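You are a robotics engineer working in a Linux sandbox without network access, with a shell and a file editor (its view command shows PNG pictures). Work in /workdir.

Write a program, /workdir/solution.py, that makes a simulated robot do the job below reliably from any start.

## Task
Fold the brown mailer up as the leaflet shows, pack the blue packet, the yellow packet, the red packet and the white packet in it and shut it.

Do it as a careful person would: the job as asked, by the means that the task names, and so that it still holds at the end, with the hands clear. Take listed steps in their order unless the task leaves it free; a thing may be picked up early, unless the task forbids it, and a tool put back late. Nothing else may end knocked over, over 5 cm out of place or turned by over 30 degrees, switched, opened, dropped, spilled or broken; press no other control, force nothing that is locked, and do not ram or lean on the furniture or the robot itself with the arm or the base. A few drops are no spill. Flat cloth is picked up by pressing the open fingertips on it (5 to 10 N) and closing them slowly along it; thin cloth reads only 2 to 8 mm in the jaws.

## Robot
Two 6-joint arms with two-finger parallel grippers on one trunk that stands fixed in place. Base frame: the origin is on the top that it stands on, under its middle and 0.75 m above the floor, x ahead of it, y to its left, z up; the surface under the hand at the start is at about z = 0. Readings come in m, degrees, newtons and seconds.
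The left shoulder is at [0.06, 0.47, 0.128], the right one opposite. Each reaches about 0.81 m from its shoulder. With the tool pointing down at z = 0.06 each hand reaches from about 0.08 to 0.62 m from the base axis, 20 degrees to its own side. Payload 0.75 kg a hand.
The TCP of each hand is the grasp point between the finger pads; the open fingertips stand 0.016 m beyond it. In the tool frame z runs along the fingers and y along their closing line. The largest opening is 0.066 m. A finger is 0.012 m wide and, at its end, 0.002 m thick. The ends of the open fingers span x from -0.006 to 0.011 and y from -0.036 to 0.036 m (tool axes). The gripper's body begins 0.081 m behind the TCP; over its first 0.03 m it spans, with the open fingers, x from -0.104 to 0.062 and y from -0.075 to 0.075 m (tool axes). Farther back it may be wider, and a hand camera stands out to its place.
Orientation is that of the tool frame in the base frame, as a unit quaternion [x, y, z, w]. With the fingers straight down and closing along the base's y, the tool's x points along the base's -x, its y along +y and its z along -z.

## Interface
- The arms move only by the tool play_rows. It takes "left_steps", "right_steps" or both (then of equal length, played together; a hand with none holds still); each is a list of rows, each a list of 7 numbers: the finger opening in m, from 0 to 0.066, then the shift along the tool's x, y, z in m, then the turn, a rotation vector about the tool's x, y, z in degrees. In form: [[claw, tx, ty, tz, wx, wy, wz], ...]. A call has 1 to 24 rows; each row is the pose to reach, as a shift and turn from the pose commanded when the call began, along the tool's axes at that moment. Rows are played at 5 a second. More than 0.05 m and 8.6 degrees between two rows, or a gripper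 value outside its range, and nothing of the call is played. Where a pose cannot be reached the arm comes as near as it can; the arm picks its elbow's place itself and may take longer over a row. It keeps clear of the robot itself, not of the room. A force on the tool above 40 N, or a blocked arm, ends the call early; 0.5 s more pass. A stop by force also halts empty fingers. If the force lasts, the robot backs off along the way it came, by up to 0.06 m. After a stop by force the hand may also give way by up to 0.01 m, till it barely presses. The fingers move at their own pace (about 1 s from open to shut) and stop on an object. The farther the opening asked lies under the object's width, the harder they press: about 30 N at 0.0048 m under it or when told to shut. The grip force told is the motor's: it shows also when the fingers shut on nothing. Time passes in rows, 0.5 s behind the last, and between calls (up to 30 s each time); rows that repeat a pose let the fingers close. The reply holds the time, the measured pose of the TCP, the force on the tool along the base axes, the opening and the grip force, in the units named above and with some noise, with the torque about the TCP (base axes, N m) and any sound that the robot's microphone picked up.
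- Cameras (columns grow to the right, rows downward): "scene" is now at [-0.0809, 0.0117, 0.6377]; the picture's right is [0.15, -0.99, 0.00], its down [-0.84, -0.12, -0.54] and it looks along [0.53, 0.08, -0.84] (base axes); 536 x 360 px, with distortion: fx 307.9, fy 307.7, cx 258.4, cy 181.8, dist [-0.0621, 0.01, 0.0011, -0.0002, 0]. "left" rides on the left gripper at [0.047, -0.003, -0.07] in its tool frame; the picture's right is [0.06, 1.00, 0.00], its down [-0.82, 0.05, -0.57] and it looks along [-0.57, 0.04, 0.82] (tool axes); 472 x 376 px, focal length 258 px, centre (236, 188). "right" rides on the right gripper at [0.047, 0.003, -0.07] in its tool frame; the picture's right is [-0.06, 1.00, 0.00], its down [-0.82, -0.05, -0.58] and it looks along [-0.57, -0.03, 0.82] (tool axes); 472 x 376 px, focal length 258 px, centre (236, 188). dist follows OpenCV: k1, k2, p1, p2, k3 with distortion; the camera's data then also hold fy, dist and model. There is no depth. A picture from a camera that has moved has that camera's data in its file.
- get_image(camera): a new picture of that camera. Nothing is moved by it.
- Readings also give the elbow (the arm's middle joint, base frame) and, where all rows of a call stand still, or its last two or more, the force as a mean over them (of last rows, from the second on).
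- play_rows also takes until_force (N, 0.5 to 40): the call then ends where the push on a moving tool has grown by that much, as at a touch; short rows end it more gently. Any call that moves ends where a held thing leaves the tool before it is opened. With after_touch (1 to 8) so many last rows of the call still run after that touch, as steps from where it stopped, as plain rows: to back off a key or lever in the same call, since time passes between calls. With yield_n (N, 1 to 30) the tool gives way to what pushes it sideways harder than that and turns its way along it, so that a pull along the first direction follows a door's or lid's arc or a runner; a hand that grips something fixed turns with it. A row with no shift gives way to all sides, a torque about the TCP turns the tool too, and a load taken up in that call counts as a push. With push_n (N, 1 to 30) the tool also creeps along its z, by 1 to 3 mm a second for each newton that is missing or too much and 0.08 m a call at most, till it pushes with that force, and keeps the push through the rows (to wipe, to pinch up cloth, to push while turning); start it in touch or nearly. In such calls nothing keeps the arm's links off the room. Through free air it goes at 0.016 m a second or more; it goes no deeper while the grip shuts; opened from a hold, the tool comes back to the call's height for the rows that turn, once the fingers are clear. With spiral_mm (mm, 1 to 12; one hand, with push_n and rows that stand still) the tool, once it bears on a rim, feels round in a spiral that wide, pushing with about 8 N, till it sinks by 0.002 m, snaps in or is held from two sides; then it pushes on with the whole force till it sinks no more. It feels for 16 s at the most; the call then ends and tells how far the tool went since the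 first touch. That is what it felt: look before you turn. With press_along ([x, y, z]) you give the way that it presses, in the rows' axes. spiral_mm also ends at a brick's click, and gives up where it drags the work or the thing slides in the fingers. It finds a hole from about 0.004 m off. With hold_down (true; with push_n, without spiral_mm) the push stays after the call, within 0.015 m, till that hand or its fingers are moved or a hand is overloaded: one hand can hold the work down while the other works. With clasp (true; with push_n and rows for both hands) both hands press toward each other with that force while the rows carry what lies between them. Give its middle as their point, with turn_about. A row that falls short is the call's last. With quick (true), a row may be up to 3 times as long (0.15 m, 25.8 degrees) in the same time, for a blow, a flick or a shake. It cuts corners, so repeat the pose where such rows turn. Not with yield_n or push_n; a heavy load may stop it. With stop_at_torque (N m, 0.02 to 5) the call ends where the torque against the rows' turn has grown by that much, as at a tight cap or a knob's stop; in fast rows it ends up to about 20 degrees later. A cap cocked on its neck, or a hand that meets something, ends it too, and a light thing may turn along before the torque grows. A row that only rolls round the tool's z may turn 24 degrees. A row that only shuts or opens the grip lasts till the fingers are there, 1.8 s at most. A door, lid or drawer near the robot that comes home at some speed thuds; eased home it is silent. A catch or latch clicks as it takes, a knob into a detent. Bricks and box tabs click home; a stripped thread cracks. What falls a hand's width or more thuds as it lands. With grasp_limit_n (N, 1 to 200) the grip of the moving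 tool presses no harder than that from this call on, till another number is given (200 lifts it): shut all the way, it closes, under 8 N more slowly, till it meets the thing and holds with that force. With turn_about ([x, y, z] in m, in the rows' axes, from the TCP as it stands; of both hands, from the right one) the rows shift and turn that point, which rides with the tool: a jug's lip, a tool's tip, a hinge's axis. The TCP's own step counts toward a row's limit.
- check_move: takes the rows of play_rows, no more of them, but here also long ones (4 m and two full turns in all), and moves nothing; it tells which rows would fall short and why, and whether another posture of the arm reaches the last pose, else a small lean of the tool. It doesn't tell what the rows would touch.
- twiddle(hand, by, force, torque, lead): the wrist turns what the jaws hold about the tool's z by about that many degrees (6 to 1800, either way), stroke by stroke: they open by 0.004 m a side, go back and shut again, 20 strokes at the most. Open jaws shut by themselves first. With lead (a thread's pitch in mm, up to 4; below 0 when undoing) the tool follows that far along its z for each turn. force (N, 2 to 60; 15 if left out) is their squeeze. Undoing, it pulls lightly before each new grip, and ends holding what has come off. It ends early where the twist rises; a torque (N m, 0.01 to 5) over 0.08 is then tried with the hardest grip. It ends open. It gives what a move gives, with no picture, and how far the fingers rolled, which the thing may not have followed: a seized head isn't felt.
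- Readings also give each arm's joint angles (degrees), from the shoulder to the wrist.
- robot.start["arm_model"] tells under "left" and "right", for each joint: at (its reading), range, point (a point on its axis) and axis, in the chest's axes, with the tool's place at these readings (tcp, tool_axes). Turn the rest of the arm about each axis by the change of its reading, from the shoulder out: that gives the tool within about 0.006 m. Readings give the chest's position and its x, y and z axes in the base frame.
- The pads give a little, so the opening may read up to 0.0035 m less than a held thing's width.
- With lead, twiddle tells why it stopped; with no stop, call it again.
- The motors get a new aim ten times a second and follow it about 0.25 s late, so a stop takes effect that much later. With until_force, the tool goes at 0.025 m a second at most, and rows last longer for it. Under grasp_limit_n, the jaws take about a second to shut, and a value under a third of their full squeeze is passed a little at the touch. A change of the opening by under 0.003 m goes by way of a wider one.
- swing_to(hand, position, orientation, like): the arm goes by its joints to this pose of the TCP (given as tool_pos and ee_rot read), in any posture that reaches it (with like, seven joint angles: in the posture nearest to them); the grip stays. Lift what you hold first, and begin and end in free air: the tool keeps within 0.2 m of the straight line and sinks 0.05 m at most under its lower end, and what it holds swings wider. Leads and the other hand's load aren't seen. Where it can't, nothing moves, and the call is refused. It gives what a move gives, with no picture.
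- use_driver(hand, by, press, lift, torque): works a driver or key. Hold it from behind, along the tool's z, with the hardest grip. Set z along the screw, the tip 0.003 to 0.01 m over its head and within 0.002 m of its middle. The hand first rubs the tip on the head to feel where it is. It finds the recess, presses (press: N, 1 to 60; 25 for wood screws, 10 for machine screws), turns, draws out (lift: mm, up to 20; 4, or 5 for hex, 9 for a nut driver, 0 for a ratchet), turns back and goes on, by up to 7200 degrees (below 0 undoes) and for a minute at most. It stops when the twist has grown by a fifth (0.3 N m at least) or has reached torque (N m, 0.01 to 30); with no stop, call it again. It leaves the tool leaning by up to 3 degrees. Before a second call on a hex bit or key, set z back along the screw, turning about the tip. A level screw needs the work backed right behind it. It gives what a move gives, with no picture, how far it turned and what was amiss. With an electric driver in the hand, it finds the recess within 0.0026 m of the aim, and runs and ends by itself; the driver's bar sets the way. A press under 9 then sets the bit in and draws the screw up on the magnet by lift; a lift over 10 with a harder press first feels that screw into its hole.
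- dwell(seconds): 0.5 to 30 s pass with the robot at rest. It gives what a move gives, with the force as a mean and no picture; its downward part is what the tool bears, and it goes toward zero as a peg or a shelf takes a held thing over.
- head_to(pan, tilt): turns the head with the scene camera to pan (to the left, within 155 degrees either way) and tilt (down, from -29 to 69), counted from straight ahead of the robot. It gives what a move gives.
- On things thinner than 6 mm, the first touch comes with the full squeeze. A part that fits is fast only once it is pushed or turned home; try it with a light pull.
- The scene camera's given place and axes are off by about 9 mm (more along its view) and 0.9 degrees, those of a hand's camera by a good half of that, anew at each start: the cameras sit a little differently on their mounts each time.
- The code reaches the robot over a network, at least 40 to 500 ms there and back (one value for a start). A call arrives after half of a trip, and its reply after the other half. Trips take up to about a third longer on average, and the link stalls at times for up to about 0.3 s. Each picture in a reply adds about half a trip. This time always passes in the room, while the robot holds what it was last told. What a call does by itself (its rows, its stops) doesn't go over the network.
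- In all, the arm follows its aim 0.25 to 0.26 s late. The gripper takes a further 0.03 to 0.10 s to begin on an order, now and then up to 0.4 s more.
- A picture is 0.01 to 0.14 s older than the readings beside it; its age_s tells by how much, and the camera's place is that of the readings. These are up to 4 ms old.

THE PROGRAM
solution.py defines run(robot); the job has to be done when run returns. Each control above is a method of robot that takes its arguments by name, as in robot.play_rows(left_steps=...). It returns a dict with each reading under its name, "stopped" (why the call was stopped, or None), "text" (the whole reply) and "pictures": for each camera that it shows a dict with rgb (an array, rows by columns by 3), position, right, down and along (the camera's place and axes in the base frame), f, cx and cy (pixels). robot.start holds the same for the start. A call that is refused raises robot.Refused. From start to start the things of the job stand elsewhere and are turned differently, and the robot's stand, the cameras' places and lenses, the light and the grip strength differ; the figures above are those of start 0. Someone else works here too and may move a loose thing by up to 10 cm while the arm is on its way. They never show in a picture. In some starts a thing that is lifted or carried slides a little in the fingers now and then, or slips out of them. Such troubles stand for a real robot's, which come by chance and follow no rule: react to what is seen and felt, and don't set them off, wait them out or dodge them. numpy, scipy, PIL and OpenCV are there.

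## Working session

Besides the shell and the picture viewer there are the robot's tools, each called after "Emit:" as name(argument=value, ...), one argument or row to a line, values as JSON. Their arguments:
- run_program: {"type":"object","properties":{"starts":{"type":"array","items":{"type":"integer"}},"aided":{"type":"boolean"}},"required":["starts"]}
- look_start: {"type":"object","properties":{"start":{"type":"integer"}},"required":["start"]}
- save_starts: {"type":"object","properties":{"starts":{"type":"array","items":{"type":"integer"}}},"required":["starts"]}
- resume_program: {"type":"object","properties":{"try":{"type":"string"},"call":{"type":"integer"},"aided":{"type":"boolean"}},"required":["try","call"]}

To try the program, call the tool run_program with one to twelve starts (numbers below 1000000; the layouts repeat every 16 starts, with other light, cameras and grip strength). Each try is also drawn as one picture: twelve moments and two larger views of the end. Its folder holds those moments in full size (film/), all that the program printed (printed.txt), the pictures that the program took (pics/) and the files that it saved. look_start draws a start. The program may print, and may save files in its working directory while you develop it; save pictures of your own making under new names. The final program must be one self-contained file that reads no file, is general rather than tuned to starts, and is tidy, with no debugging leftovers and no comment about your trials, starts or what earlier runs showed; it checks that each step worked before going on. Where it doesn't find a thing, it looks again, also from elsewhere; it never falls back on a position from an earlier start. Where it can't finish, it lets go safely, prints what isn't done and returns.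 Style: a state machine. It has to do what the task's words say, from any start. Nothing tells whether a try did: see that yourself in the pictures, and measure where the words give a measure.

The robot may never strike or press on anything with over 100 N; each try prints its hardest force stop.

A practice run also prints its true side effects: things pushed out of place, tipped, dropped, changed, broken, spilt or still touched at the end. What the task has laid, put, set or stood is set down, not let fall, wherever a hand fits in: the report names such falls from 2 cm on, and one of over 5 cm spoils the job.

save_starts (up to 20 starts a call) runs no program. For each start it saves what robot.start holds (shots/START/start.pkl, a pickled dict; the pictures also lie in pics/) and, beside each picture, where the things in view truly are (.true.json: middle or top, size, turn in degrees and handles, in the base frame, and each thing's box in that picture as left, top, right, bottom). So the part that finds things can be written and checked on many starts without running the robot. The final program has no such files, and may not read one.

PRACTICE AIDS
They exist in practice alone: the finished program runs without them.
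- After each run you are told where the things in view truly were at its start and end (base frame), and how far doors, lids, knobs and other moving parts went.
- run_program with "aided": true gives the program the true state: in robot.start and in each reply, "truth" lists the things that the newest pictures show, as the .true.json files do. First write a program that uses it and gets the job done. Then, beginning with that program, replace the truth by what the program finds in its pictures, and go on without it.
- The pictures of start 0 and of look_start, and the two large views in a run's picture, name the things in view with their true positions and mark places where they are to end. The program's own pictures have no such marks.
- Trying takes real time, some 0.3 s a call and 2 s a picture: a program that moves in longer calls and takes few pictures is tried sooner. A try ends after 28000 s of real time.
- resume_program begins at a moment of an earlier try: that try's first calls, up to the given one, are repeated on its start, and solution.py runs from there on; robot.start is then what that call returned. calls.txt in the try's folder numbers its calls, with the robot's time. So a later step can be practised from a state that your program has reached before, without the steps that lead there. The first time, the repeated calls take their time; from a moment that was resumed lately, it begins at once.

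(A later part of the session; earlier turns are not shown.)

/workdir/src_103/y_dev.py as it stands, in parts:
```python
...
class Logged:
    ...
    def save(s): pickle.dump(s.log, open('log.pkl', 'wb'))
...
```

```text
start 120055: the program ran to its end; ended at 1181 s after 543 calls; force stops 0; side effects: none; picture: runs/103_start120055/film.png
truly, at the start (base frame, m): brown mailer middle [0.171, 0.279, 0.002], turned -70.0 degrees; blue packet middle [0.4, 0.167, 0.008], turned -12.0 degrees; brown mailer inside top [0.175, 0.28, 0.003], turned -70.0 degrees; yellow packet middle [0.346, -0.116, 0.008], turned 27.0 degrees; red packet middle [0.531, 0.369, 0.008], turned -47.0 degrees; white packet middle [0.111, -0.073, 0.008], turned 41.0 degrees; leaflet middle [0.494, -0.56, 0.133], turned -90.0 degrees; brown mailer left lid wing middle [0.316, 0.458, 0.002], turned to 0.0 degrees (shut 90.0, open 0.0); large grey hook middle [0.301, -0.376, 0.005], turned -10.0 degrees; brown mailer lid middle [0.355, 0.344, 0.002], turned to -0.0 degrees (shut 90.0, open 0.0); brown mailer tuck flap middle [0.442, 0.375, 0.002], turned to -0.0 degrees (shut 90.0, open 0.0); teal dryer arm middle [0.475, 0.548, 0.008], turned -173.0 degrees; brown mailer left back ear middle [0.217, 0.438, 0.002], turned to 0.0 degrees (shut 90.0, open 0.0); brown mailer back wall middle [0.264, 0.312, 0.002], turned to -0.0 degrees (shut 90.0, open 0.0); white neck cover middle [0.275, -0.26, 0.007], turned -78.0 degrees; brown mailer right lid wing middle [0.397, 0.231, 0.002], turned to 0.0 degrees (shut 90.0, open 0.0)
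truly, at the end (base frame, m): white neck cover middle [0.275, -0.26, 0.007], turned -78.0 degrees; wide steel spring middle [0.2, -0.235, 0.01], turned -70.0 degrees; black grip pad middle [0.195, -0.305, 0.004], turned -105.0 degrees; large grey hook middle [0.301, -0.376, 0.005], turned -10.0 degrees; brown mailer right wall top middle [0.242, -0.025, 0.064], turned to 93.4 degrees (shut 90.0, open 0.0); white hanger lever middle [0.094, -0.216, 0.004], turned -85.0 degrees; brown mailer right outer wall middle [0.242, -0.028, 0.033], turned to 89.6 degrees (shut 90.0, open 0.0); blue hanger jaw middle [0.074, -0.293, 0.012], turned -96.0 degrees; teal dryer arm middle [0.476, 0.548, 0.008], turned -174.0 degrees; brown mailer left wall top middle [0.247, 0.185, 0.065], turned to 89.5 degrees (shut 90.0, open 0.0); brown mailer right lid wing middle [0.242, -0.017, 0.039], turned to 89.8 degrees (shut 90.0, open 0.0); brown mailer right inner wall middle [0.242, -0.021, 0.033], turned to 86.0 degrees (shut 90.0, open 0.0); brown mailer left outer wall middle [0.247, 0.189, 0.033], turned to 89.6 degrees (shut 90.0, open 0.0); brown mailer left inner wall middle [0.247, 0.182, 0.034], turned to 89.8 degrees (shut 90.0, open 0.0); brown mailer left lid wing middle [0.247, 0.178, 0.039], turned to 89.1 degrees (shut 90.0, open 0.0); leaflet middle [0.543, -0.112, 0.133], turned -88.0 degrees
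truly, parts that move: brown mailer left lid wing turns from 90 (shut) to 0 (open) degrees: 0 at the start, 0 to 172 on the way, 89.1 at the end; brown mailer lid turns from 90 (shut) to 0 (open) degrees: -0 at the start, -2.4 to 90.8 on the way, 90.8 at the end; brown mailer tuck flap turns from 90 (shut) to 0 (open) degrees: -0 at the start, -1.5 to 118.2 on the way, 88.7 at the end; brown mailer left back ear turns from 90 (shut) to 0 (open) degrees: 0 at the start, 0 to 170.6 on the way, 89.6 at the end; brown mailer back wall turns from 90 (shut) to 0 (open) degrees: -0 at the start, -0.2 to 139.7 on the way, 91.2 at the end; brown mailer right lid wing turns from 90 (shut) to 0 (open) degrees: 0 at the start, 0 to 172 on the way, 89.8 at the end; brown mailer left outer wall turns from 90 (shut) to 0 (open) degrees: 0 at the start, 0 to 90.4 on the way, 89.6 at the end; brown mailer right back ear turns from 90 (shut) to 0 (open) degrees: 0 at the start, -32.3 to 162.7 on the way, 89.6 at the end
The mailer is folded, packed and shut.

start 120072: the program ran to its end; ended at 1281 s after 557 calls; force stops 0; side effects: none; picture: runs/103_start120072/film.png
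truly, at the start (base frame, m): brown mailer middle [0.185, 0.199, 0.002], turned 97.0 degrees; blue packet middle [0.505, 0.399, 0.008], turned -85.0 degrees; brown mailer inside top [0.181, 0.198, 0.003], turned 97.0 degrees; yellow packet middle [0.167, -0.12, 0.008], turned 136.0 degrees; red packet middle [0.362, 0.032, 0.008], turned 59.0 degrees; white packet middle [0.31, -0.111, 0.008], turned 47.0 degrees; leaflet middle [0.494, -0.56, 0.133], turned -90.0 degrees; large grey hook middle [0.301, -0.376, 0.005], turned -10.0 degrees; white neck cover middle [0.275, -0.26, 0.007], turned -78.0 degrees; brown mailer front wall middle [0.282, 0.211, 0.002], turned to 0.0 degrees (shut 90.0, open 0.0); brown mailer right front ear middle [0.264, 0.345, 0.002], turned to -0.0 degrees (shut 90.0, open 0.0); black grip pad middle [0.195, -0.305, 0.004], turned -105.0 degrees; white hanger frame middle [0.157, -0.56, 0.01], turned -90.0 degrees; brown mailer right outer wall middle [0.168, 0.338, 0.002], turned to 0.0 degrees (shut 90.0, open 0.0); wide steel spring middle [0.2, -0.235, 0.01], turned -70.0 degrees; brown mailer right wall top middle [0.163, 0.372, 0.002], turned to 0.0 degrees (shut 90.0, open 0.0)
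truly, at the end (base frame, m): white neck cover middle [0.275, -0.26, 0.007], turned -78.0 degrees; wide steel spring middle [0.2, -0.235, 0.01], turned -70.0 degrees; black grip pad middle [0.195, -0.305, 0.004], turned -105.0 degrees; large grey hook middle [0.301, -0.376, 0.005], turned -10.0 degrees; brown mailer right wall top middle [0.233, -0.024, 0.064], turned to 93.6 degrees (shut 90.0, open 0.0); white hanger lever middle [0.094, -0.216, 0.004], turned -85.0 degrees; blue hanger jaw middle [0.074, -0.293, 0.012], turned -96.0 degrees; brown mailer left wall top middle [0.244, 0.186, 0.065], turned to 90.7 degrees (shut 90.0, open 0.0); brown mailer right outer wall middle [0.233, -0.027, 0.033], turned to 89.6 degrees (shut 90.0, open 0.0); brown mailer right inner wall middle [0.233, -0.02, 0.033], turned to 85.7 degrees (shut 90.0, open 0.0); brown mailer right lid wing middle [0.233, -0.016, 0.039], turned to 90.2 degrees (shut 90.0, open 0.0); teal dryer arm middle [0.475, 0.548, 0.008], turned -173.0 degrees; brown mailer left outer wall middle [0.245, 0.189, 0.033], turned to 89.6 degrees (shut 90.0, open 0.0); brown mailer left inner wall middle [0.244, 0.182, 0.033], turned to 88.7 degrees (shut 90.0, open 0.0); brown mailer left lid wing middle [0.244, 0.178, 0.039], turned to 89.9 degrees (shut 90.0, open 0.0); leaflet middle [0.518, -0.096, 0.133], turned -88.0 degrees
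truly, parts that move: brown mailer front wall turns from 90 (shut) to 0 (open) degrees: 0 at the start, 0 to 144.6 on the way, 85.3 at the end; brown mailer right front ear turns from 90 (shut) to 0 (open) degrees: -0 at the start, -36.4 to 171.5 on the way, 89.5 at the end; brown mailer right outer wall turns from 90 (shut) to 0 (open) degrees: 0 at the start, 0 to 90.4 on the way, 89.6 at the end; brown mailer right wall top turns from 90 (shut) to 0 (open) degrees: 0 at the start, 0 to 98.1 on the way, 93.6 at the end; brown mailer right inner wall turns from 90 (shut) to 0 (open) degrees: 0 at the start, 0 to 109.8 on the way, 85.7 at the end; brown mailer right back ear turns from 90 (shut) to 0 (open) degrees: 0 at the start, -33.2 to 165.1 on the way, 89.6 at the end; brown mailer left front ear turns from 90 (shut) to 0 (open) degrees: -0 at the start, -20.9 to 172 on the way, 89.5 at the end; brown mailer left outer wall turns from 90 (shut) to 0 (open) degrees: 0 at the start, 0 to 90.4 on the way, 89.6 at the end
The mailer is folded, packed and shut.

start 120089: the program ran to its end; ended at 1359 s after 523 calls; force stops 0; side effects: none; picture: runs/103_start120089/film.png
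truly, at the start (base frame, m): brown mailer middle [0.066, 0.284, 0.002], turned -93.0 degrees; blue packet middle [0.497, 0.398, 0.008], turned 20.0 degrees; brown mailer inside top [0.07, 0.284, 0.003], turned -93.0 degrees; yellow packet middle [0.121, -0.051, 0.008], turned 117.0 degrees; red packet middle [0.456, 0.298, 0.008], turned -72.0 degrees; white packet middle [0.365, 0.043, 0.008], turned -46.0 degrees; leaflet middle [0.494, -0.56, 0.133], turned -90.0 degrees; large grey hook middle [0.301, -0.376, 0.005], turned -10.0 degrees; brown mailer left lid wing middle [0.269, 0.393, 0.002], turned to 0.0 degrees (shut 90.0, open 0.0); teal dryer arm middle [0.475, 0.548, 0.008], turned -173.0 degrees; brown mailer left back ear middle [0.17, 0.413, 0.002], turned to 0.0 degrees (shut 90.0, open 0.0); brown mailer tuck flap middle [0.352, 0.267, 0.002], turned to -0.0 degrees (shut 90.0, open 0.0); brown mailer lid middle [0.26, 0.273, 0.002], turned to -0.0 degrees (shut 90.0, open 0.0); white neck cover middle [0.275, -0.26, 0.007], turned -78.0 degrees; black grip pad middle [0.195, -0.305, 0.004], turned -105.0 degrees; white hanger frame middle [0.157, -0.56, 0.01], turned -90.0 degrees
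truly, at the end (base frame, m): white neck cover middle [0.275, -0.26, 0.007], turned -78.0 degrees; wide steel spring middle [0.2, -0.235, 0.01], turned -70.0 degrees; black grip pad middle [0.195, -0.305, 0.004], turned -105.0 degrees; large grey hook middle [0.301, -0.376, 0.005], turned -10.0 degrees; white hanger lever middle [0.094, -0.216, 0.004], turned -85.0 degrees; brown mailer right wall top middle [0.23, -0.02, 0.064], turned to 94.0 degrees (shut 90.0, open 0.0); brown mailer left wall top middle [0.246, 0.189, 0.064], turned to 92.1 degrees (shut 90.0, open 0.0); blue hanger jaw middle [0.074, -0.293, 0.012], turned -96.0 degrees; brown mailer right outer wall middle [0.229, -0.024, 0.033], turned to 89.6 degrees (shut 90.0, open 0.0); teal dryer arm middle [0.475, 0.548, 0.008], turned -173.0 degrees; brown mailer right inner wall middle [0.23, -0.017, 0.033], turned to 85.4 degrees (shut 90.0, open 0.0); brown mailer left outer wall middle [0.246, 0.193, 0.033], turned to 89.6 degrees (shut 90.0, open 0.0); brown mailer left inner wall middle [0.245, 0.186, 0.033], turned to 87.3 degrees (shut 90.0, open 0.0); brown mailer left lid wing middle [0.244, 0.181, 0.039], turned to 90.8 degrees (shut 90.0, open 0.0); leaflet middle [0.534, -0.107, 0.133], turned -86.0 degrees; grey end stop middle [0.02, -0.39, 0.007], turned -100.0 degrees
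truly, parts that move: brown mailer left lid wing turns from 90 (shut) to 0 (open) degrees: 0 at the start, 0 to 172 on the way, 90.8 at the end; brown mailer left back ear turns from 90 (shut) to 0 (open) degrees: 0 at the start, -1.2 to 171.9 on the way, 89.6 at the end; brown mailer tuck flap turns from 90 (shut) to 0 (open) degrees: -0 at the start, -1.9 to 118.8 on the way, 88.7 at the end; brown mailer lid turns from 90 (shut) to 0 (open) degrees: -0 at the start, -2 to 90.8 on the way, 90.8 at the end; brown mailer back wall turns from 90 (shut) to 0 (open) degrees: -0 at the start, -0.5 to 140.7 on the way, 91.2 at the end; brown mailer right lid wing turns from 90 (shut) to 0 (open) degrees: 0 at the start, 0 to 172 on the way, 91.5 at the end; brown mailer right back ear turns from 90 (shut) to 0 (open) degrees: 0 at the start, -32.8 to 165.4 on the way, 89.6 at the end; brown mailer right outer wall turns from 90 (shut) to 0 (open) degrees: 0 at the start, 0 to 90.4 on the way, 89.6 at the end
The mailer is folded, packed and shut.

start 120106: the program ran to its end; ended at 1107 s after 495 calls; force stops 3, the hardest at 47 N; side effects: none; picture: runs/103_start120106/film.png
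truly, at the start (base frame, m): brown mailer middle [0.07, 0.288, 0.002], turned -78.0 degrees; blue packet middle [0.463, 0.284, 0.008], turned 138.0 degrees; brown mailer inside top [0.074, 0.289, 0.003], turned -78.0 degrees; yellow packet middle [0.101, -0.052, 0.008], turned -168.0 degrees; red packet middle [0.348, -0.103, 0.008], turned 82.0 degrees; white packet middle [0.489, 0.156, 0.008], turned 58.0 degrees; leaflet middle [0.494, -0.56, 0.133], turned -90.0 degrees; large grey hook middle [0.301, -0.376, 0.005], turned -10.0 degrees; brown mailer tuck flap middle [0.351, 0.348, 0.002], turned to -0.0 degrees (shut 90.0, open 0.0); brown mailer left lid wing middle [0.236, 0.447, 0.002], turned to 0.0 degrees (shut 90.0, open 0.0); teal dryer arm middle [0.475, 0.548, 0.008], turned -173.0 degrees; brown mailer lid middle [0.26, 0.329, 0.002], turned to 0.0 degrees (shut 90.0, open 0.0); white neck cover middle [0.275, -0.26, 0.007], turned -78.0 degrees; brown mailer left back ear middle [0.136, 0.44, 0.002], turned to 0.0 degrees (shut 90.0, open 0.0); black grip pad middle [0.195, -0.305, 0.004], turned -105.0 degrees; white hanger frame middle [0.157, -0.56, 0.01], turned -90.0 degrees
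truly, at the end (base frame, m): brown mailer middle [0.254, 0.094, 0.002], turned -114.0 degrees; blue packet middle [0.441, 0.47, 0.008], turned -180.0 degrees; brown mailer inside top [0.258, 0.092, 0.003], turned -114.0 degrees; yellow packet middle [0.487, 0.402, 0.008], turned -154.0 degrees; red packet middle [0.539, 0.502, 0.008], turned 73.0 degrees; white packet middle [0.35, 0.466, 0.008], turned -1.0 degrees; white neck cover middle [0.275, -0.26, 0.007], turned -78.0 degrees; wide steel spring middle [0.2, -0.235, 0.01], turned -70.0 degrees; brown mailer right lid wing middle [0.303, -0.06, 0.125], turned to 0.0 degrees (shut 90.0, open 0.0); black grip pad middle [0.195, -0.305, 0.004], turned -105.0 degrees; large grey hook middle [0.301, -0.376, 0.005], turned -10.0 degrees; brown mailer left inner wall middle [0.34, 0.285, 0.004], turned to 1.0 degrees (shut 90.0, open 0.0); white hanger lever middle [0.094, -0.216, 0.004], turned -85.0 degrees; brown mailer right wall top middle [0.194, -0.041, 0.055], turned to 32.1 degrees (shut 90.0, open 0.0); brown mailer right inner wall middle [0.206, -0.015, 0.071], turned to 71.7 degrees (shut 90.0, open 0.0); blue hanger jaw middle [0.074, -0.293, 0.012], turned -96.0 degrees
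truly, parts that move: brown mailer tuck flap turns from 90 (shut) to 0 (open) degrees: -0 at the start, -1.8 to 0.5 on the way, -0.5 at the end; brown mailer left lid wing turns from 90 (shut) to 0 (open) degrees: 0 at the start, 0 to 0.8 on the way, 0.5 at the end; brown mailer lid turns from 90 (shut) to 0 (open) degrees: 0 at the start, -0.7 to 0.8 on the way, -0.4 at the end; brown mailer left back ear turns from 90 (shut) to 0 (open) degrees: 0 at the start, -1.1 to 170 on the way, 67.1 at the end; brown mailer back wall turns from 90 (shut) to 0 (open) degrees: -0 at the start, -0.6 to 140.7 on the way, 72.3 at the end; brown mailer right lid wing turns from 90 (shut) to 0 (open) degrees: 0 at the start, 0 to 0.1 on the way, 0 at the end; brown mailer right back ear turns from 90 (shut) to 0 (open) degrees: 0 at the start, -34.5 to 163.2 on the way, 83.6 at the end; brown mailer right wall top turns from 90 (shut) to 0 (open) degrees: 0 at the start, 0 to 61.3 on the way, 32.1 at the end
roll right wall: the tabs did not click into the floor
roll right wall: stopped in row 12 (right hand): the force on the tool passed its limit at 40 N (the readings are from after the stop); the commanded pose is now the measured one
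roll right wall: stopped in row 12 (right hand): the force on the tool passed its limit at 47 N (the readings are from after the stop); the commanded pose is now the measured one
roll right wall: the tabs did not click into the floor
roll right wall: the tabs did not click into the floor
roll right wall: stopped in row 12 (right hand): the force on the tool passed its limit at 40 N (the readings are from after the stop); the commanded pose is now the measured one
Not done: "roll right wall" and the steps after it. Packed: nothing.

start 120123: the program ran to its end; ended at 1269 s after 583 calls; force stops 0; side effects: none; picture: runs/103_start120123/film.png
truly, at the start (base frame, m): brown mailer middle [0.165, 0.229, 0.002], turned -85.0 degrees; blue packet middle [0.563, 0.28, 0.008], turned 70.0 degrees; brown mailer inside top [0.169, 0.229, 0.003], turned -85.0 degrees; yellow packet middle [0.333, -0.043, 0.008], turned -66.0 degrees; red packet middle [0.482, 0.286, 0.011], turned -107.0 degrees; white packet middle [0.323, 0.052, 0.008], turned 69.0 degrees; leaflet middle [0.494, -0.56, 0.133], turned -90.0 degrees; large grey hook middle [0.301, -0.376, 0.005], turned -10.0 degrees; brown mailer left lid wing middle [0.351, 0.365, 0.002], turned to 0.0 degrees (shut 90.0, open 0.0); brown mailer left back ear middle [0.251, 0.371, 0.002], turned to 0.0 degrees (shut 90.0, open 0.0); brown mailer lid middle [0.359, 0.244, 0.002], turned to -0.0 degrees (shut 90.0, open 0.0); brown mailer back wall middle [0.263, 0.236, 0.002], turned to -0.0 degrees (shut 90.0, open 0.0); brown mailer left outer wall middle [0.154, 0.368, 0.002], turned to 0.0 degrees (shut 90.0, open 0.0); white neck cover middle [0.275, -0.26, 0.007], turned -78.0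 degrees; brown mailer left wall top middle [0.151, 0.403, 0.002], turned to 0.0 degrees (shut 90.0, open 0.0); brown mailer left inner wall middle [0.148, 0.437, 0.002], turned to 0.0 degrees (shut 90.0, open 0.0)
truly, at the end (base frame, m): white neck cover middle [0.275, -0.26, 0.007], turned -78.0 degrees; wide steel spring middle [0.2, -0.235, 0.01], turned -70.0 degrees; black grip pad middle [0.195, -0.305, 0.004], turned -105.0 degrees; large grey hook middle [0.301, -0.376, 0.005], turned -10.0 degrees; brown mailer right wall top middle [0.225, -0.027, 0.064], turned to 93.8 degrees (shut 90.0, open 0.0); white hanger lever middle [0.094, -0.216, 0.004], turned -85.0 degrees; blue hanger jaw middle [0.074, -0.293, 0.012], turned -96.0 degrees; brown mailer right outer wall middle [0.225, -0.031, 0.033], turned to 89.6 degrees (shut 90.0, open 0.0); brown mailer right lid wing middle [0.225, -0.019, 0.039], turned to 90.0 degrees (shut 90.0, open 0.0); brown mailer right inner wall middle [0.226, -0.024, 0.033], turned to 85.5 degrees (shut 90.0, open 0.0); brown mailer left wall top middle [0.237, 0.183, 0.065], turned to 89.2 degrees (shut 90.0, open 0.0); teal dryer arm middle [0.475, 0.548, 0.008], turned -173.0 degrees; brown mailer left outer wall middle [0.237, 0.186, 0.033], turned to 89.6 degrees (shut 90.0, open 0.0); brown mailer left inner wall middle [0.236, 0.179, 0.034], turned to 90.1 degrees (shut 90.0, open 0.0); brown mailer left lid wing middle [0.236, 0.175, 0.039], turned to 89.9 degrees (shut 90.0, open 0.0); leaflet middle [0.527, -0.111, 0.133], turned -92.0 degrees
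truly, parts that move: brown mailer left lid wing turns from 90 (shut) to 0 (open) degrees: 0 at the start, -0.6 to 172 on the way, 89.9 at the end; brown mailer left back ear turns from 90 (shut) to 0 (open) degrees: 0 at the start, -1.1 to 171.5 on the way, 89.6 at the end; brown mailer lid turns from 90 (shut) to 0 (open) degrees: -0 at the start, -2.3 to 90.8 on the way, 90.8 at the end; brown mailer back wall turns from 90 (shut) to 0 (open) degrees: -0 at the start, -0.6 to 140.6 on the way, 91.2 at the end; brown mailer left outer wall turns from 90 (shut) to 0 (open) degrees: 0 at the start, 0 to 90.4 on the way, 89.6 at the end; brown mailer left wall top turns from 90 (shut) to 0 (open) degrees: 0 at the start, 0 to 97.7 on the way, 89.2 at the end; brown mailer left inner wall turns from 90 (shut) to 0 (open) degrees: 0 at the start, 0 to 109.3 on the way, 90.1 at the end; brown mailer tuck flap turns from 90 (shut) to 0 (open) degrees: -0 at the start, -1.6 to 116.7 on the way, 88.7 at the end
clear work area: the yellow packet was not gripped
The mailer is folded, packed and shut.

start 120140: the program ran to its end; ended at 1198 s after 550 calls; force stops 0; side effects: none; picture: runs/103_start120140/film.png
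truly, at the start (base frame, m): brown mailer middle [0.095, 0.289, 0.002], turned -89.0 degrees; blue packet middle [0.264, -0.009, 0.008], turned 107.0 degrees; brown mailer inside top [0.099, 0.289, 0.003], turned -89.0 degrees; yellow packet middle [0.076, -0.089, 0.008], turned 78.0 degrees; red packet middle [0.592, 0.239, 0.008], turned 103.0 degrees; white packet middle [0.323, 0.087, 0.008], turned 14.0 degrees; leaflet middle [0.494, -0.56, 0.133], turned -90.0 degrees; large grey hook middle [0.301, -0.376, 0.005], turned -10.0 degrees; brown mailer left lid wing middle [0.288, 0.415, 0.002], turned to 0.0 degrees (shut 90.0, open 0.0); teal dryer arm middle [0.475, 0.548, 0.008], turned -173.0 degrees; brown mailer left back ear middle [0.188, 0.427, 0.002], turned to 0.0 degrees (shut 90.0, open 0.0); brown mailer tuck flap middle [0.382, 0.297, 0.002], turned to -0.0 degrees (shut 90.0, open 0.0); brown mailer lid middle [0.29, 0.294, 0.002], turned to -0.0 degrees (shut 90.0, open 0.0); white neck cover middle [0.275, -0.26, 0.007], turned -78.0 degrees; black grip pad middle [0.195, -0.305, 0.004], turned -105.0 degrees; white hanger frame middle [0.157, -0.56, 0.01], turned -90.0 degrees
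truly, at the end (base frame, m): white neck cover middle [0.275, -0.26, 0.007], turned -78.0 degrees; wide steel spring middle [0.2, -0.235, 0.01], turned -70.0 degrees; black grip pad middle [0.195, -0.305, 0.004], turned -105.0 degrees; large grey hook middle [0.301, -0.376, 0.005], turned -10.0 degrees; brown mailer right wall top middle [0.236, -0.02, 0.065], turned to 90.6 degrees (shut 90.0, open 0.0); white hanger lever middle [0.094, -0.216, 0.004], turned -85.0 degrees; brown mailer left wall top middle [0.25, 0.19, 0.065], turned to 90.5 degrees (shut 90.0, open 0.0); blue hanger jaw middle [0.074, -0.293, 0.012], turned -96.0 degrees; brown mailer right outer wall middle [0.236, -0.023, 0.033], turned to 89.6 degrees (shut 90.0, open 0.0); teal dryer arm middle [0.475, 0.548, 0.008], turned -173.0 degrees; brown mailer right inner wall middle [0.237, -0.016, 0.033], turned to 88.8 degrees (shut 90.0, open 0.0); brown mailer left outer wall middle [0.25, 0.193, 0.033], turned to 89.6 degrees (shut 90.0, open 0.0); brown mailer left inner wall middle [0.249, 0.186, 0.033], turned to 88.8 degrees (shut 90.0, open 0.0); brown mailer left lid wing middle [0.249, 0.182, 0.039], turned to 89.8 degrees (shut 90.0, open 0.0); leaflet middle [0.533, -0.094, 0.133], turned -87.0 degrees; grey end stop middle [0.02, -0.39, 0.007], turned -100.0 degrees
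truly, parts that move: brown mailer left lid wing turns from 90 (shut) to 0 (open) degrees: 0 at the start, 0 to 172 on the way, 89.8 at the end; brown mailer left back ear turns from 90 (shut) to 0 (open) degrees: 0 at the start, -1.1 to 171.9 on the way, 89.6 at the end; brown mailer tuck flap turns from 90 (shut) to 0 (open) degrees: -0 at the start, -1.7 to 118.5 on the way, 88.7 at the end; brown mailer lid turns from 90 (shut) to 0 (open) degrees: -0 at the start, -3.1 to 90.8 on the way, 90.8 at the end; brown mailer back wall turns from 90 (shut) to 0 (open) degrees: -0 at the start, -0 to 140.5 on the way, 91.2 at the end; brown mailer left outer wall turns from 90 (shut) to 0 (open) degrees: 0 at the start, 0 to 90.4 on the way, 89.6 at the end; brown mailer right lid wing turns from 90 (shut) to 0 (open) degrees: 0 at the start, 0 to 172 on the way, 91.4 at the end; brown mailer right back ear turns from 90 (shut) to 0 (open) degrees: 0 at the start, -33.2 to 165.2 on the way, 89.6 at the end
The mailer is folded, packed and shut.

start 120157: the program ran to its end; ended at 1241 s after 567 calls; force stops 0; side effects: none; picture: runs/103_start120157/film.png
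truly, at the start (base frame, m): brown mailer middle [0.215, 0.248, 0.002], turned -67.0 degrees; blue packet middle [0.568, 0.38, 0.008], turned -21.0 degrees; brown mailer inside top [0.218, 0.25, 0.003], turned -67.0 degrees; yellow packet middle [0.104, -0.054, 0.008], turned -47.0 degrees; red packet middle [0.304, -0.067, 0.008], turned 98.0 degrees; white packet middle [0.545, 0.187, 0.008], turned 44.0 degrees; leaflet middle [0.494, -0.56, 0.133], turned -90.0 degrees; large grey hook middle [0.301, -0.376, 0.005], turned -10.0 degrees; brown mailer back wall middle [0.305, 0.287, 0.002], turned to -0.0 degrees (shut 90.0, open 0.0); brown mailer lid middle [0.393, 0.325, 0.002], turned to 0.0 degrees (shut 90.0, open 0.0); brown mailer left back ear middle [0.25, 0.41, 0.002], turned to 0.0 degrees (shut 90.0, open 0.0); brown mailer left lid wing middle [0.347, 0.437, 0.002], turned to 0.0 degrees (shut 90.0, open 0.0); brown mailer left outer wall middle [0.159, 0.377, 0.002], turned to 0.0 degrees (shut 90.0, open 0.0); white neck cover middle [0.275, -0.26, 0.007], turned -78.0 degrees; brown mailer tuck flap middle [0.478, 0.362, 0.002], turned to -0.0 degrees (shut 90.0, open 0.0); brown mailer right lid wing middle [0.443, 0.215, 0.002], turned to 0.0 degrees (shut 90.0, open 0.0)
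truly, at the end (base frame, m): white neck cover middle [0.275, -0.26, 0.007], turned -78.0 degrees; wide steel spring middle [0.2, -0.235, 0.01], turned -70.0 degrees; black grip pad middle [0.195, -0.305, 0.004], turned -105.0 degrees; large grey hook middle [0.301, -0.376, 0.005], turned -10.0 degrees; brown mailer right wall top middle [0.226, -0.023, 0.064], turned to 91.9 degrees (shut 90.0, open 0.0); white hanger lever middle [0.094, -0.216, 0.004], turned -85.0 degrees; blue hanger jaw middle [0.074, -0.293, 0.012], turned -96.0 degrees; brown mailer left wall top middle [0.241, 0.187, 0.064], turned to 91.9 degrees (shut 90.0, open 0.0); brown mailer right outer wall middle [0.225, -0.027, 0.033], turned to 89.6 degrees (shut 90.0, open 0.0); brown mailer right inner wall middle [0.226, -0.019, 0.033], turned to 87.4 degrees (shut 90.0, open 0.0); brown mailer right lid wing middle [0.226, -0.015, 0.039], turned to 90.2 degrees (shut 90.0, open 0.0); teal dryer arm middle [0.475, 0.548, 0.008], turned -173.0 degrees; brown mailer right front ear middle [0.187, -0.02, 0.034], turned to 89.5 degrees (shut 90.0, open 0.0); brown mailer left outer wall middle [0.241, 0.19, 0.033], turned to 89.6 degrees (shut 90.0, open 0.0); brown mailer left inner wall middle [0.24, 0.183, 0.033], turned to 87.4 degrees (shut 90.0, open 0.0); brown mailer left lid wing middle [0.24, 0.179, 0.039], turned to 89.6 degrees (shut 90.0, open 0.0)
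truly, parts that move: brown mailer back wall turns from 90 (shut) to 0 (open) degrees: -0 at the start, -0.6 to 140.4 on the way, 91.2 at the end; brown mailer lid turns from 90 (shut) to 0 (open) degrees: 0 at the start, -2.3 to 90.8 on the way, 90.8 at the end; brown mailer left back ear turns from 90 (shut) to 0 (open) degrees: 0 at the start, -1.1 to 171.7 on the way, 89.6 at the end; brown mailer left lid wing turns from 90 (shut) to 0 (open) degrees: 0 at the start, 0 to 172 on the way, 89.6 at the end; brown mailer left outer wall turns from 90 (shut) to 0 (open) degrees: 0 at the start, 0 to 90.4 on the way, 89.6 at the end; brown mailer tuck flap turns from 90 (shut) to 0 (open) degrees: -0 at the start, -2.1 to 118.9 on the way, 88.7 at the end; brown mailer right lid wing turns from 90 (shut) to 0 (open) degrees: 0 at the start, 0 to 172 on the way, 90.2 at the end; brown mailer left wall top turns from 90 (shut) to 0 (open) degrees: 0 at the start, 0 to 96.6 on the way, 91.9 at the end
raise back wall: the blank slipped out of the fingers
The mailer is folded, packed and shut.

start 120174: the program ran to its end; ended at 1453 s after 590 calls; force stops 0; side effects: none; picture: runs/103_start120174/film.png
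truly, at the start (base frame, m): brown mailer middle [0.135, 0.217, 0.002], turned -68.0 degrees; blue packet middle [0.526, 0.361, 0.008], turned -106.0 degrees; brown mailer inside top [0.138, 0.219, 0.003], turned -68.0 degrees; yellow packet middle [0.21, -0.091, 0.008], turned 56.0 degrees; red packet middle [0.335, -0.028, 0.008], turned 59.0 degrees; white packet middle [0.572, 0.233, 0.008], turned -93.0 degrees; leaflet middle [0.494, -0.56, 0.133], turned -90.0 degrees; large grey hook middle [0.301, -0.376, 0.005], turned -10.0 degrees; white neck cover middle [0.275, -0.26, 0.007], turned -78.0 degrees; black grip pad middle [0.195, -0.305, 0.004], turned -105.0 degrees; white hanger frame middle [0.157, -0.56, 0.01], turned -90.0 degrees; brown mailer left lid wing middle [0.27, 0.403, 0.002], turned to 0.0 degrees (shut 90.0, open 0.0); wide steel spring middle [0.2, -0.235, 0.01], turned -70.0 degrees; teal dryer arm middle [0.475, 0.548, 0.008], turned -173.0 degrees; brown mailer left back ear middle [0.173, 0.379, 0.002], turned to 0.0 degrees (shut 90.0, open 0.0); brown mailer tuck flap middle [0.4, 0.327, 0.002], turned to -0.0 degrees (shut 90.0, open 0.0)
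truly, at the end (base frame, m): brown mailer middle [0.243, 0.08, 0.002], turned -105.0 degrees; white neck cover middle [0.275, -0.26, 0.007], turned -78.0 degrees; wide steel spring middle [0.2, -0.235, 0.01], turned -70.0 degrees; black grip pad middle [0.195, -0.305, 0.004], turned -105.0 degrees; large grey hook middle [0.301, -0.376, 0.005], turned -10.0 degrees; white hanger lever middle [0.094, -0.216, 0.004], turned -85.0 degrees; brown mailer right wall top middle [0.215, -0.022, 0.064], turned to 94.1 degrees (shut 90.0, open 0.0); blue hanger jaw middle [0.074, -0.293, 0.012], turned -96.0 degrees; brown mailer left wall top middle [0.271, 0.181, 0.065], turned to 89.7 degrees (shut 90.0, open 0.0); teal dryer arm middle [0.475, 0.548, 0.008], turned -173.0 degrees; brown mailer right outer wall middle [0.214, -0.025, 0.033], turned to 89.6 degrees (shut 90.0, open 0.0); brown mailer right inner wall middle [0.216, -0.018, 0.033], turned to 85.2 degrees (shut 90.0, open 0.0); brown mailer right lid wing middle [0.217, -0.013, 0.039], turned to 92.6 degrees (shut 90.0, open 0.0); brown mailer left outer wall middle [0.272, 0.184, 0.033], turned to 89.6 degrees (shut 90.0, open 0.0); brown mailer left inner wall middle [0.27, 0.177, 0.034], turned to 89.6 degrees (shut 90.0, open 0.0); brown mailer left lid wing middle [0.268, 0.173, 0.039], turned to 90.6 degrees (shut 90.0, open 0.0)
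truly, parts that move: brown mailer left lid wing turns from 90 (shut) to 0 (open) degrees: 0 at the start, 0 to 172 on the way, 90.6 at the end; brown mailer left back ear turns from 90 (shut) to 0 (open) degrees: 0 at the start, -1 to 169.7 on the way, 89.6 at the end; brown mailer tuck flap turns from 90 (shut) to 0 (open) degrees: -0 at the start, -1.4 to 119.3 on the way, 88.7 at the end; brown mailer lid turns from 90 (shut) to 0 (open) degrees: -0 at the start, -2.7 to 90.8 on the way, 90.8 at the end; brown mailer back wall turns from 90 (shut) to 0 (open) degrees: -0 at the start, -0.5 to 140.5 on the way, 91.2 at the end; brown mailer left outer wall turns from 90 (shut) to 0 (open) degrees: 0 at the start, 0 to 90.4 on the way, 89.6 at the end; brown mailer right lid wing turns from 90 (shut) to 0 (open) degrees: 0 at the start, 0 to 172 on the way, 92.6 at the end; brown mailer right back ear turns from 90 (shut) to 0 (open) degrees: 0 at the start, -33 to 166.4 on the way, 89.6 at the end
pack: the white packet is not to be seen
fold right wing: a wing of the lid does not stay folded
shut lid: the lid does not stay shut
The mailer is folded, packed and shut.

start 120191: the program ran to its end; ended at 1187 s after 513 calls; force stops 0; side effects: none; picture: runs/103_start120191/film.png
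truly, at the start (base frame, m): brown mailer middle [0.113, 0.271, 0.002], turned -114.0 degrees; blue packet middle [0.507, 0.444, 0.008], turned 68.0 degrees; brown mailer inside top [0.117, 0.269, 0.003], turned -114.0 degrees; yellow packet middle [0.285, -0.062, 0.008], turned 77.0 degrees; red packet middle [0.463, 0.311, 0.008], turned 150.0 degrees; white packet middle [0.357, 0.074, 0.011], turned -104.0 degrees; leaflet middle [0.494, -0.51, 0.133], turned -90.0 degrees; brown mailer left inner wall middle [0.2, 0.462, 0.002], turned to 0.0 degrees (shut 90.0, open 0.0); large grey hook middle [0.301, -0.326, 0.005], turned -10.0 degrees; brown mailer left back ear middle [0.257, 0.354, 0.002], turned to 0.0 degrees (shut 90.0, open 0.0); brown mailer left wall top middle [0.186, 0.43, 0.002], turned to 0.0 degrees (shut 90.0, open 0.0); brown mailer left outer wall middle [0.171, 0.399, 0.002], turned to 0.0 degrees (shut 90.0, open 0.0); teal dryer arm middle [0.475, 0.598, 0.008], turned -173.0 degrees; brown mailer left lid wing middle [0.342, 0.3, 0.002], turned to 0.0 degrees (shut 90.0, open 0.0); white hanger frame middle [0.157, -0.51, 0.01], turned -90.0 degrees; white neck cover middle [0.275, -0.21, 0.007], turned -78.0 degrees
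truly, at the end (base frame, m): white neck cover middle [0.275, -0.21, 0.007], turned -78.0 degrees; wide steel spring middle [0.2, -0.185, 0.01], turned -70.0 degrees; black grip pad middle [0.195, -0.255, 0.004], turned -105.0 degrees; large grey hook middle [0.301, -0.326, 0.005], turned -10.0 degrees; brown mailer right wall top middle [0.233, -0.027, 0.064], turned to 93.9 degrees (shut 90.0, open 0.0); blue hanger jaw middle [0.074, -0.243, 0.012], turned -96.0 degrees; white hanger lever middle [0.094, -0.166, 0.004], turned -85.0 degrees; brown mailer right outer wall middle [0.233, -0.03, 0.033], turned to 89.6 degrees (shut 90.0, open 0.0); brown mailer left wall top middle [0.25, 0.183, 0.065], turned to 89.1 degrees (shut 90.0, open 0.0); brown mailer right inner wall middle [0.234, -0.023, 0.033], turned to 85.4 degrees (shut 90.0, open 0.0); brown mailer left outer wall middle [0.25, 0.186, 0.033], turned to 89.6 degrees (shut 90.0, open 0.0); brown mailer left inner wall middle [0.25, 0.179, 0.034], turned to 90.2 degrees (shut 90.0, open 0.0); brown mailer left lid wing middle [0.249, 0.174, 0.039], turned to 91.4 degrees (shut 90.0, open 0.0); teal dryer arm middle [0.475, 0.598, 0.008], turned -173.0 degrees; grey end stop middle [0.02, -0.34, 0.007], turned -100.0 degrees; leaflet middle [0.526, -0.052, 0.133], turned -92.0 degrees
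truly, parts that move: brown mailer left inner wall turns from 90 (shut) to 0 (open) degrees: 0 at the start, 0 to 110.9 on the way, 90.2 at the end; brown mailer left back ear turns from 90 (shut) to 0 (open) degrees: 0 at the start, -1.1 to 170.9 on the way, 89.6 at the end; brown mailer left wall top turns from 90 (shut) to 0 (open) degrees: 0 at the start, 0 to 97.5 on the way, 89.1 at the end; brown mailer left outer wall turns from 90 (shut) to 0 (open) degrees: 0 at the start, 0 to 90.3 on the way, 89.6 at the end; brown mailer left lid wing turns from 90 (shut) to 0 (open) degrees: 0 at the start, 0 to 172 on the way, 91.4 at the end; brown mailer back wall turns from 90 (shut) to 0 (open) degrees: -0 at the start, -0.6 to 140.4 on the way, 91.2 at the end; brown mailer lid turns from 90 (shut) to 0 (open) degrees: -0 at the start, -2.5 to 90.8 on the way, 90.8 at the end; brown mailer tuck flap turns from 90 (shut) to 0 (open) degrees: -0 at the start, -1.6 to 118.1 on the way, 88.7 at the end
The mailer is folded, packed and shut.
```

```bash
cd /workdir; python3 - <<'E'
from PIL import Image
import glob
fs=sorted(glob.glob('runs/103_start120021/pics/*.png'))[:6]; print(fs)
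im=Image.new('RGB',(536*3,376*2))
for i,f in enumerate(fs): im.paste(Image.open(f),(536*(i%3),376*(i//3)))
im.save('v/a.png')
E
sed -n '1,/^class Survey/p' src/bb_view.py
```

```text
['runs/103_start120021/pics/000_left.png', 'runs/103_start120021/pics/000_right.png', 'runs/103_start120021/pics/000_scene.png', 'runs/103_start120021/pics/004_scene.png', 'runs/103_start120021/pics/006_scene.png', 'runs/103_start120021/pics/008_scene.png']


# ---------------------------------------------------------------- pictures

def sample(image, pixels):
    p = np.float32(pixels).reshape(len(pixels), -1, 2)
    if not len(p):
        return np.zeros(pixels.shape[:-1] + image.shape[2:])
    values = cv2.remap(np.float32(image), p[..., 0], p[..., 1], cv2.INTER_LINEAR)
    return values.reshape(pixels.shape[:-1] + image.shape[2:])


class View:
    """A picture, the frame of its camera, and which of its pixels show card and which the mat."""

    def __init__(self, picture, camera, arm=None):
        self.picture, self.camera, self.arm = picture, camera, arm
        self.q = arm.q.copy() if arm else None
        self.rgb = np.float32(picture['rgb'] * picture['gain'])
        r, g, b = cv2.GaussianBlur(self.rgb, (0, 0), 1.0).transpose(2, 0, 1)
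        self.card = np.float32((r > g) & (g > 1.1 * b) & (r > 50) & (r < 1.6 * g) & (b > 0.35 * r) & (r > 1.3 * b))
        self.mat = np.float32((g > 1.3 * r + 3) & (g > 0.85 * b))
        self.pale = np.float32((b > 95) & (r < 1.25 * b))

    def project(self, points, camera=None):
        p = self.picture
        local = at(inv(self.camera if camera is None else camera), points)
        x, y = (np.clip(local[..., k] / np.maximum(local[..., 2], 1), -3, 3) for k in (0, 1))
        if 'dist' in p:
            k1, k2, p1, p2, k3 = p['dist']
            r = x * x + y * y
            x, y = x * k + 2 * p1 * x * y + p2 * (r + 2 * x * x), y * k + p1 * (r + 2 * y * y) + 2 * p2 * x * y
        return np.stack([x * p['f'] + p['cx'] - .5, y * p.get('fy', p['f']) + p['cy'] - .5], -1)

    def inside(self, pixels, margin=2):
        return np.all((pixels >= margin) & (pixels <= np.array(self.rgb.shape[1::-1]) - 1 - margin), axis=-1)

    def normals(self, points, tangents, outward):
        """Pixels of points on edges, and the edges' outward normals in the picture."""
        pixels = self.project(points)
        n = unit((self.project(points + .1 * tangents) - pixels)[:, ::-1] * [1, -1])
        return pixels, n * np.sign(np.sum((self.project(points + .1 * outward) - pixels) * n, 1))[:, None]


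# Points of a model, the pixels at which their edges were found, and those edges' normals.
Match = namedtuple('Match', 'points pixels normals')


def misfit(view, match, camera):
    return np.sum((view.project(match.points, camera) - match.pixels) * match.normals, 1)


def along_edges(corners, spacing=5.0, inset=2.5):
    """Points along a chain of corners, and the chain's direction at each."""
    points, tangents = [], []
    corners = np.array(corners, float)
    for a, b in zip(corners, corners[1:]):
        length = np.linalg.norm(b - a)
        if length > 3 * inset:
            for t in np.linspace(inset, length - inset, max(2, int(length / spacing))):
                points.append(a + unit(b - a) * t)
                tangents.append(unit(b - a))
    return np.array(points), np.array(tangents)


# ---------------------------------------------------------------- the flat blank

RIGHT_OUTLINE = (
    [(0, -118.3), (7.8, -121.5), (11, -129.3), (104, -129.3)],
    [(106, -127.7), (143, -125.7), (167.5, -113.5), (167.5, -73)],
    [(173, -64.2), (239, -61.3), (239, -48), (242, -46), (242, -24.5), (239, -22.5), (239, 22.5),
     (242, 24.5), (242, 46), (239, 48), (239, 61.3), (173, 64.2)],
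    [(167.5, 73), (167.5, 114), (143, 126.3), (110, 128.5)],
    [(104, 135.7), (114, 140), (124, 147), (132, 156), (140, 167), (152, 188), (152, 235), (98.5, 252)],
    [(93, 261), (93, 298), (87.7, 310.7), (75, 316), (0, 316)])


def blank_edges():
    chains = [[(x, y, 0) for x, y in c] for c in RIGHT_OUTLINE] + [[(-x, y, 0) for x, y in c[::-1]] for c in RIGHT_OUTLINE]
    points, tangents = (np.vstack(part) for part in zip(*map(along_edges, chains)))
    return points, tangents, np.cross(tangents, Z)


EDGE_POINTS, EDGE_TANGENTS, EDGE_OUTWARD = blank_edges()


def outline_score(view, camera, shifts):
    """For each pixel shift: how much of the outline has card within it and mat without."""
    card = cv2.GaussianBlur(view.card - view.mat, (0, 0), 2)
    inner, outer = (sample(card, view.project((EDGE_POINTS + band * EDGE_OUTWARD)[::2], camera) + shifts[:, None])
                    for band in (-7, 7))
    return np.mean(np.maximum(inner, 0) * np.maximum(-outer, 0) + np.minimum(inner, 0) - np.maximum(outer, 0), 1)


def find_blank(view):
    """Rough frame of the flat blank in a scene picture, or None."""
    cell, half = 8.0, 44
    xs, ys = np.arange(-400, 860, cell), np.arange(-600, 1000, cell)
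    ground = np.stack(np.meshgrid(xs, ys, [CARD], indexing='ij'), -1)[:, :, 0]
    plan = sample(view.card - view.mat, view.project(ground))
    right = np.vstack(RIGHT_OUTLINE)
    polygon = np.vstack([right, right[::-1] * [-1, 1]])
    best = (0, None)
    for yaw in range(0, 360, 3):
        shape = np.zeros((2 * half + 1,) * 2, np.float32)
        cv2.fillPoly(shape, [np.int32((polygon @ rot(Z, yaw)[:2, :2].T / cell + half)[:, ::-1] * 16)], 1, shift=4)
        scores = cv2.matchTemplate(plan, 2 * shape - cv2.dilate(shape, np.ones((7, 7))), cv2.TM_CCORR) / shape.sum()
        i, j = np.unravel_index(scores.argmax(), scores.shape)
        if scores[i, j] > best[0]:
            best = scores[i, j], flat(xs[i + half], ys[j + half], yaw)
    return best[1] if best[0] > 0.6 else None


def match_outline(view, place, search=0):
    """Finds the flat blank's outline in a picture, up to search pixels from where it is expected."""
    local = View(view.picture, inv(place) @ view.camera)
    if search:
        shifts = np.array(list(itertools.product(np.arange(-search, search + 1, 4.0), repeat=2)))
        rolled = [local.camera @ rot(Z, roll) for roll in (-6, -3, 0, 3, 6)]
        scores = np.array([outline_score(local, camera, shifts) for camera in rolled])
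        k, j = np.unravel_index(scores.argmax(), scores.shape)
        seen = EDGE_POINTS[local.inside(local.project(EDGE_POINTS, rolled[k]) + shifts[j])]
        wanted = local.project(seen, rolled[k]) + shifts[j]
        fit = least_squares(lambda a: np.r_[(local.project(seen, rolled[k] @ frame(a[:3], a[3:])) - wanted).ravel(), a[:3]],
                            np.zeros(6))
        local.camera = rolled[k] @ frame(fit.x[:3], fit.x[3:])
    red = cv2.GaussianBlur(view.rgb[..., 0], (0, 0), 0.7)
    for reach in (20, 12, 6, 4, 3):
        facing = np.sum((local.camera[:3, 3] - EDGE_POINTS) * EDGE_OUTWARD, 1) > 0
        points = EDGE_POINTS + np.outer(np.where(facing, CARD / 2, CARD), Z)
        pixels, normals = local.normals(points, EDGE_TANGENTS, EDGE_OUTWARD)
        n = normals[:, None]
        line = pixels[:, None] + np.arange(-reach, reach + .1, .25)[:, None] * n
        drop = (sample(red, line - n) - sample(red, line + n)) * view.inside(line)
        drop *= (sample(view.card, line - 4 * n) > .5) * (sample(view.mat, line + 5 * n) > .5)
        found = drop.max(1) > 12
        if found.sum() < 40:
            return None
        match = Match(points[found], line[np.arange(len(line)), drop.argmax(1)][found], normals[found])
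        fit = least_squares(lambda a: np.r_[misfit(view, match, local.camera @ frame(a[:3], a[3:])), a * reach * .04],
                            np.zeros(6), loss='cauchy', f_scale=reach / 6)
        local.camera = local.camera @ frame(fit.x[:3], fit.x[3:])
    good = np.abs(misfit(view, match, local.camera)) < 1.5
    return Match(*(part[good] for part in match)) if good.mean() > 0.75 else None


# ---------------------------------------------------------------- calibration

FINGER_OUTLINE = [(13, 41.5, -20), (8.4, 34, 0), (8.4, 33, 0), (-1.8, 33, 0), (-8.5, 34.2, -30)]
ARM_SPREAD = np.r_[1.5, 1, 1, 3, 3, 3, 1.5, 1.5, 1.5, 4, 4, 8, .5, .5, .5]
HEAD_SPREAD = np.r_[5, 5, 15, .8, .8, .8]
CARD_COLOUR = np.array([134, 112, 83])


def match_fingers(views, mount, width):
    """Finds the open fingers' ends, which stand still through all pictures of a hand camera."""
    view = View(views[0].picture, mount)
    light = np.mean([np.log(v.rgb.max(2) + np.ptp(v.rgb, axis=2) + 10) for v in views], 0)
    points, tangents = along_edges(FINGER_OUTLINE + Y * (width - OPEN) / 2, 1.2, 1.5)
    points, tangents = (np.vstack([part, part * [1, -1, 1]]) for part in (points, tangents))
    middle = np.outer(np.sign(points[:, 1]), [0, 35, 0]) - 5 * Z
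    _, normals = view.normals(points, tangents, unit(points - middle))
    shifts = np.array(list(itertools.product(np.arange(-14, 14.1, .7), np.arange(-14, 14.1, .7), np.arange(-15, 15.1, 2.5))))
    soft = cv2.GaussianBlur(light, (0, 0), 1.5)
    tried = view.project(points - shifts[:, None] @ mount[:3, :3].T)
    rise = np.clip(sample(soft, tried + 3 * normals) - sample(soft, tried - 3 * normals), -.6, .6)
    n = normals[:, None]
    line = tried[rise.sum(1).argmax()][:, None] + np.arange(-5, 5.1, .25)[:, None] * n
    sharp = cv2.GaussianBlur(np.exp(light), (0, 0), 0.8)
    rise = sample(sharp, line + n) - sample(sharp, line - n)
    return Match(points, line[np.arange(len(line)), rise.argmax(1)], normals)


class Survey:
```

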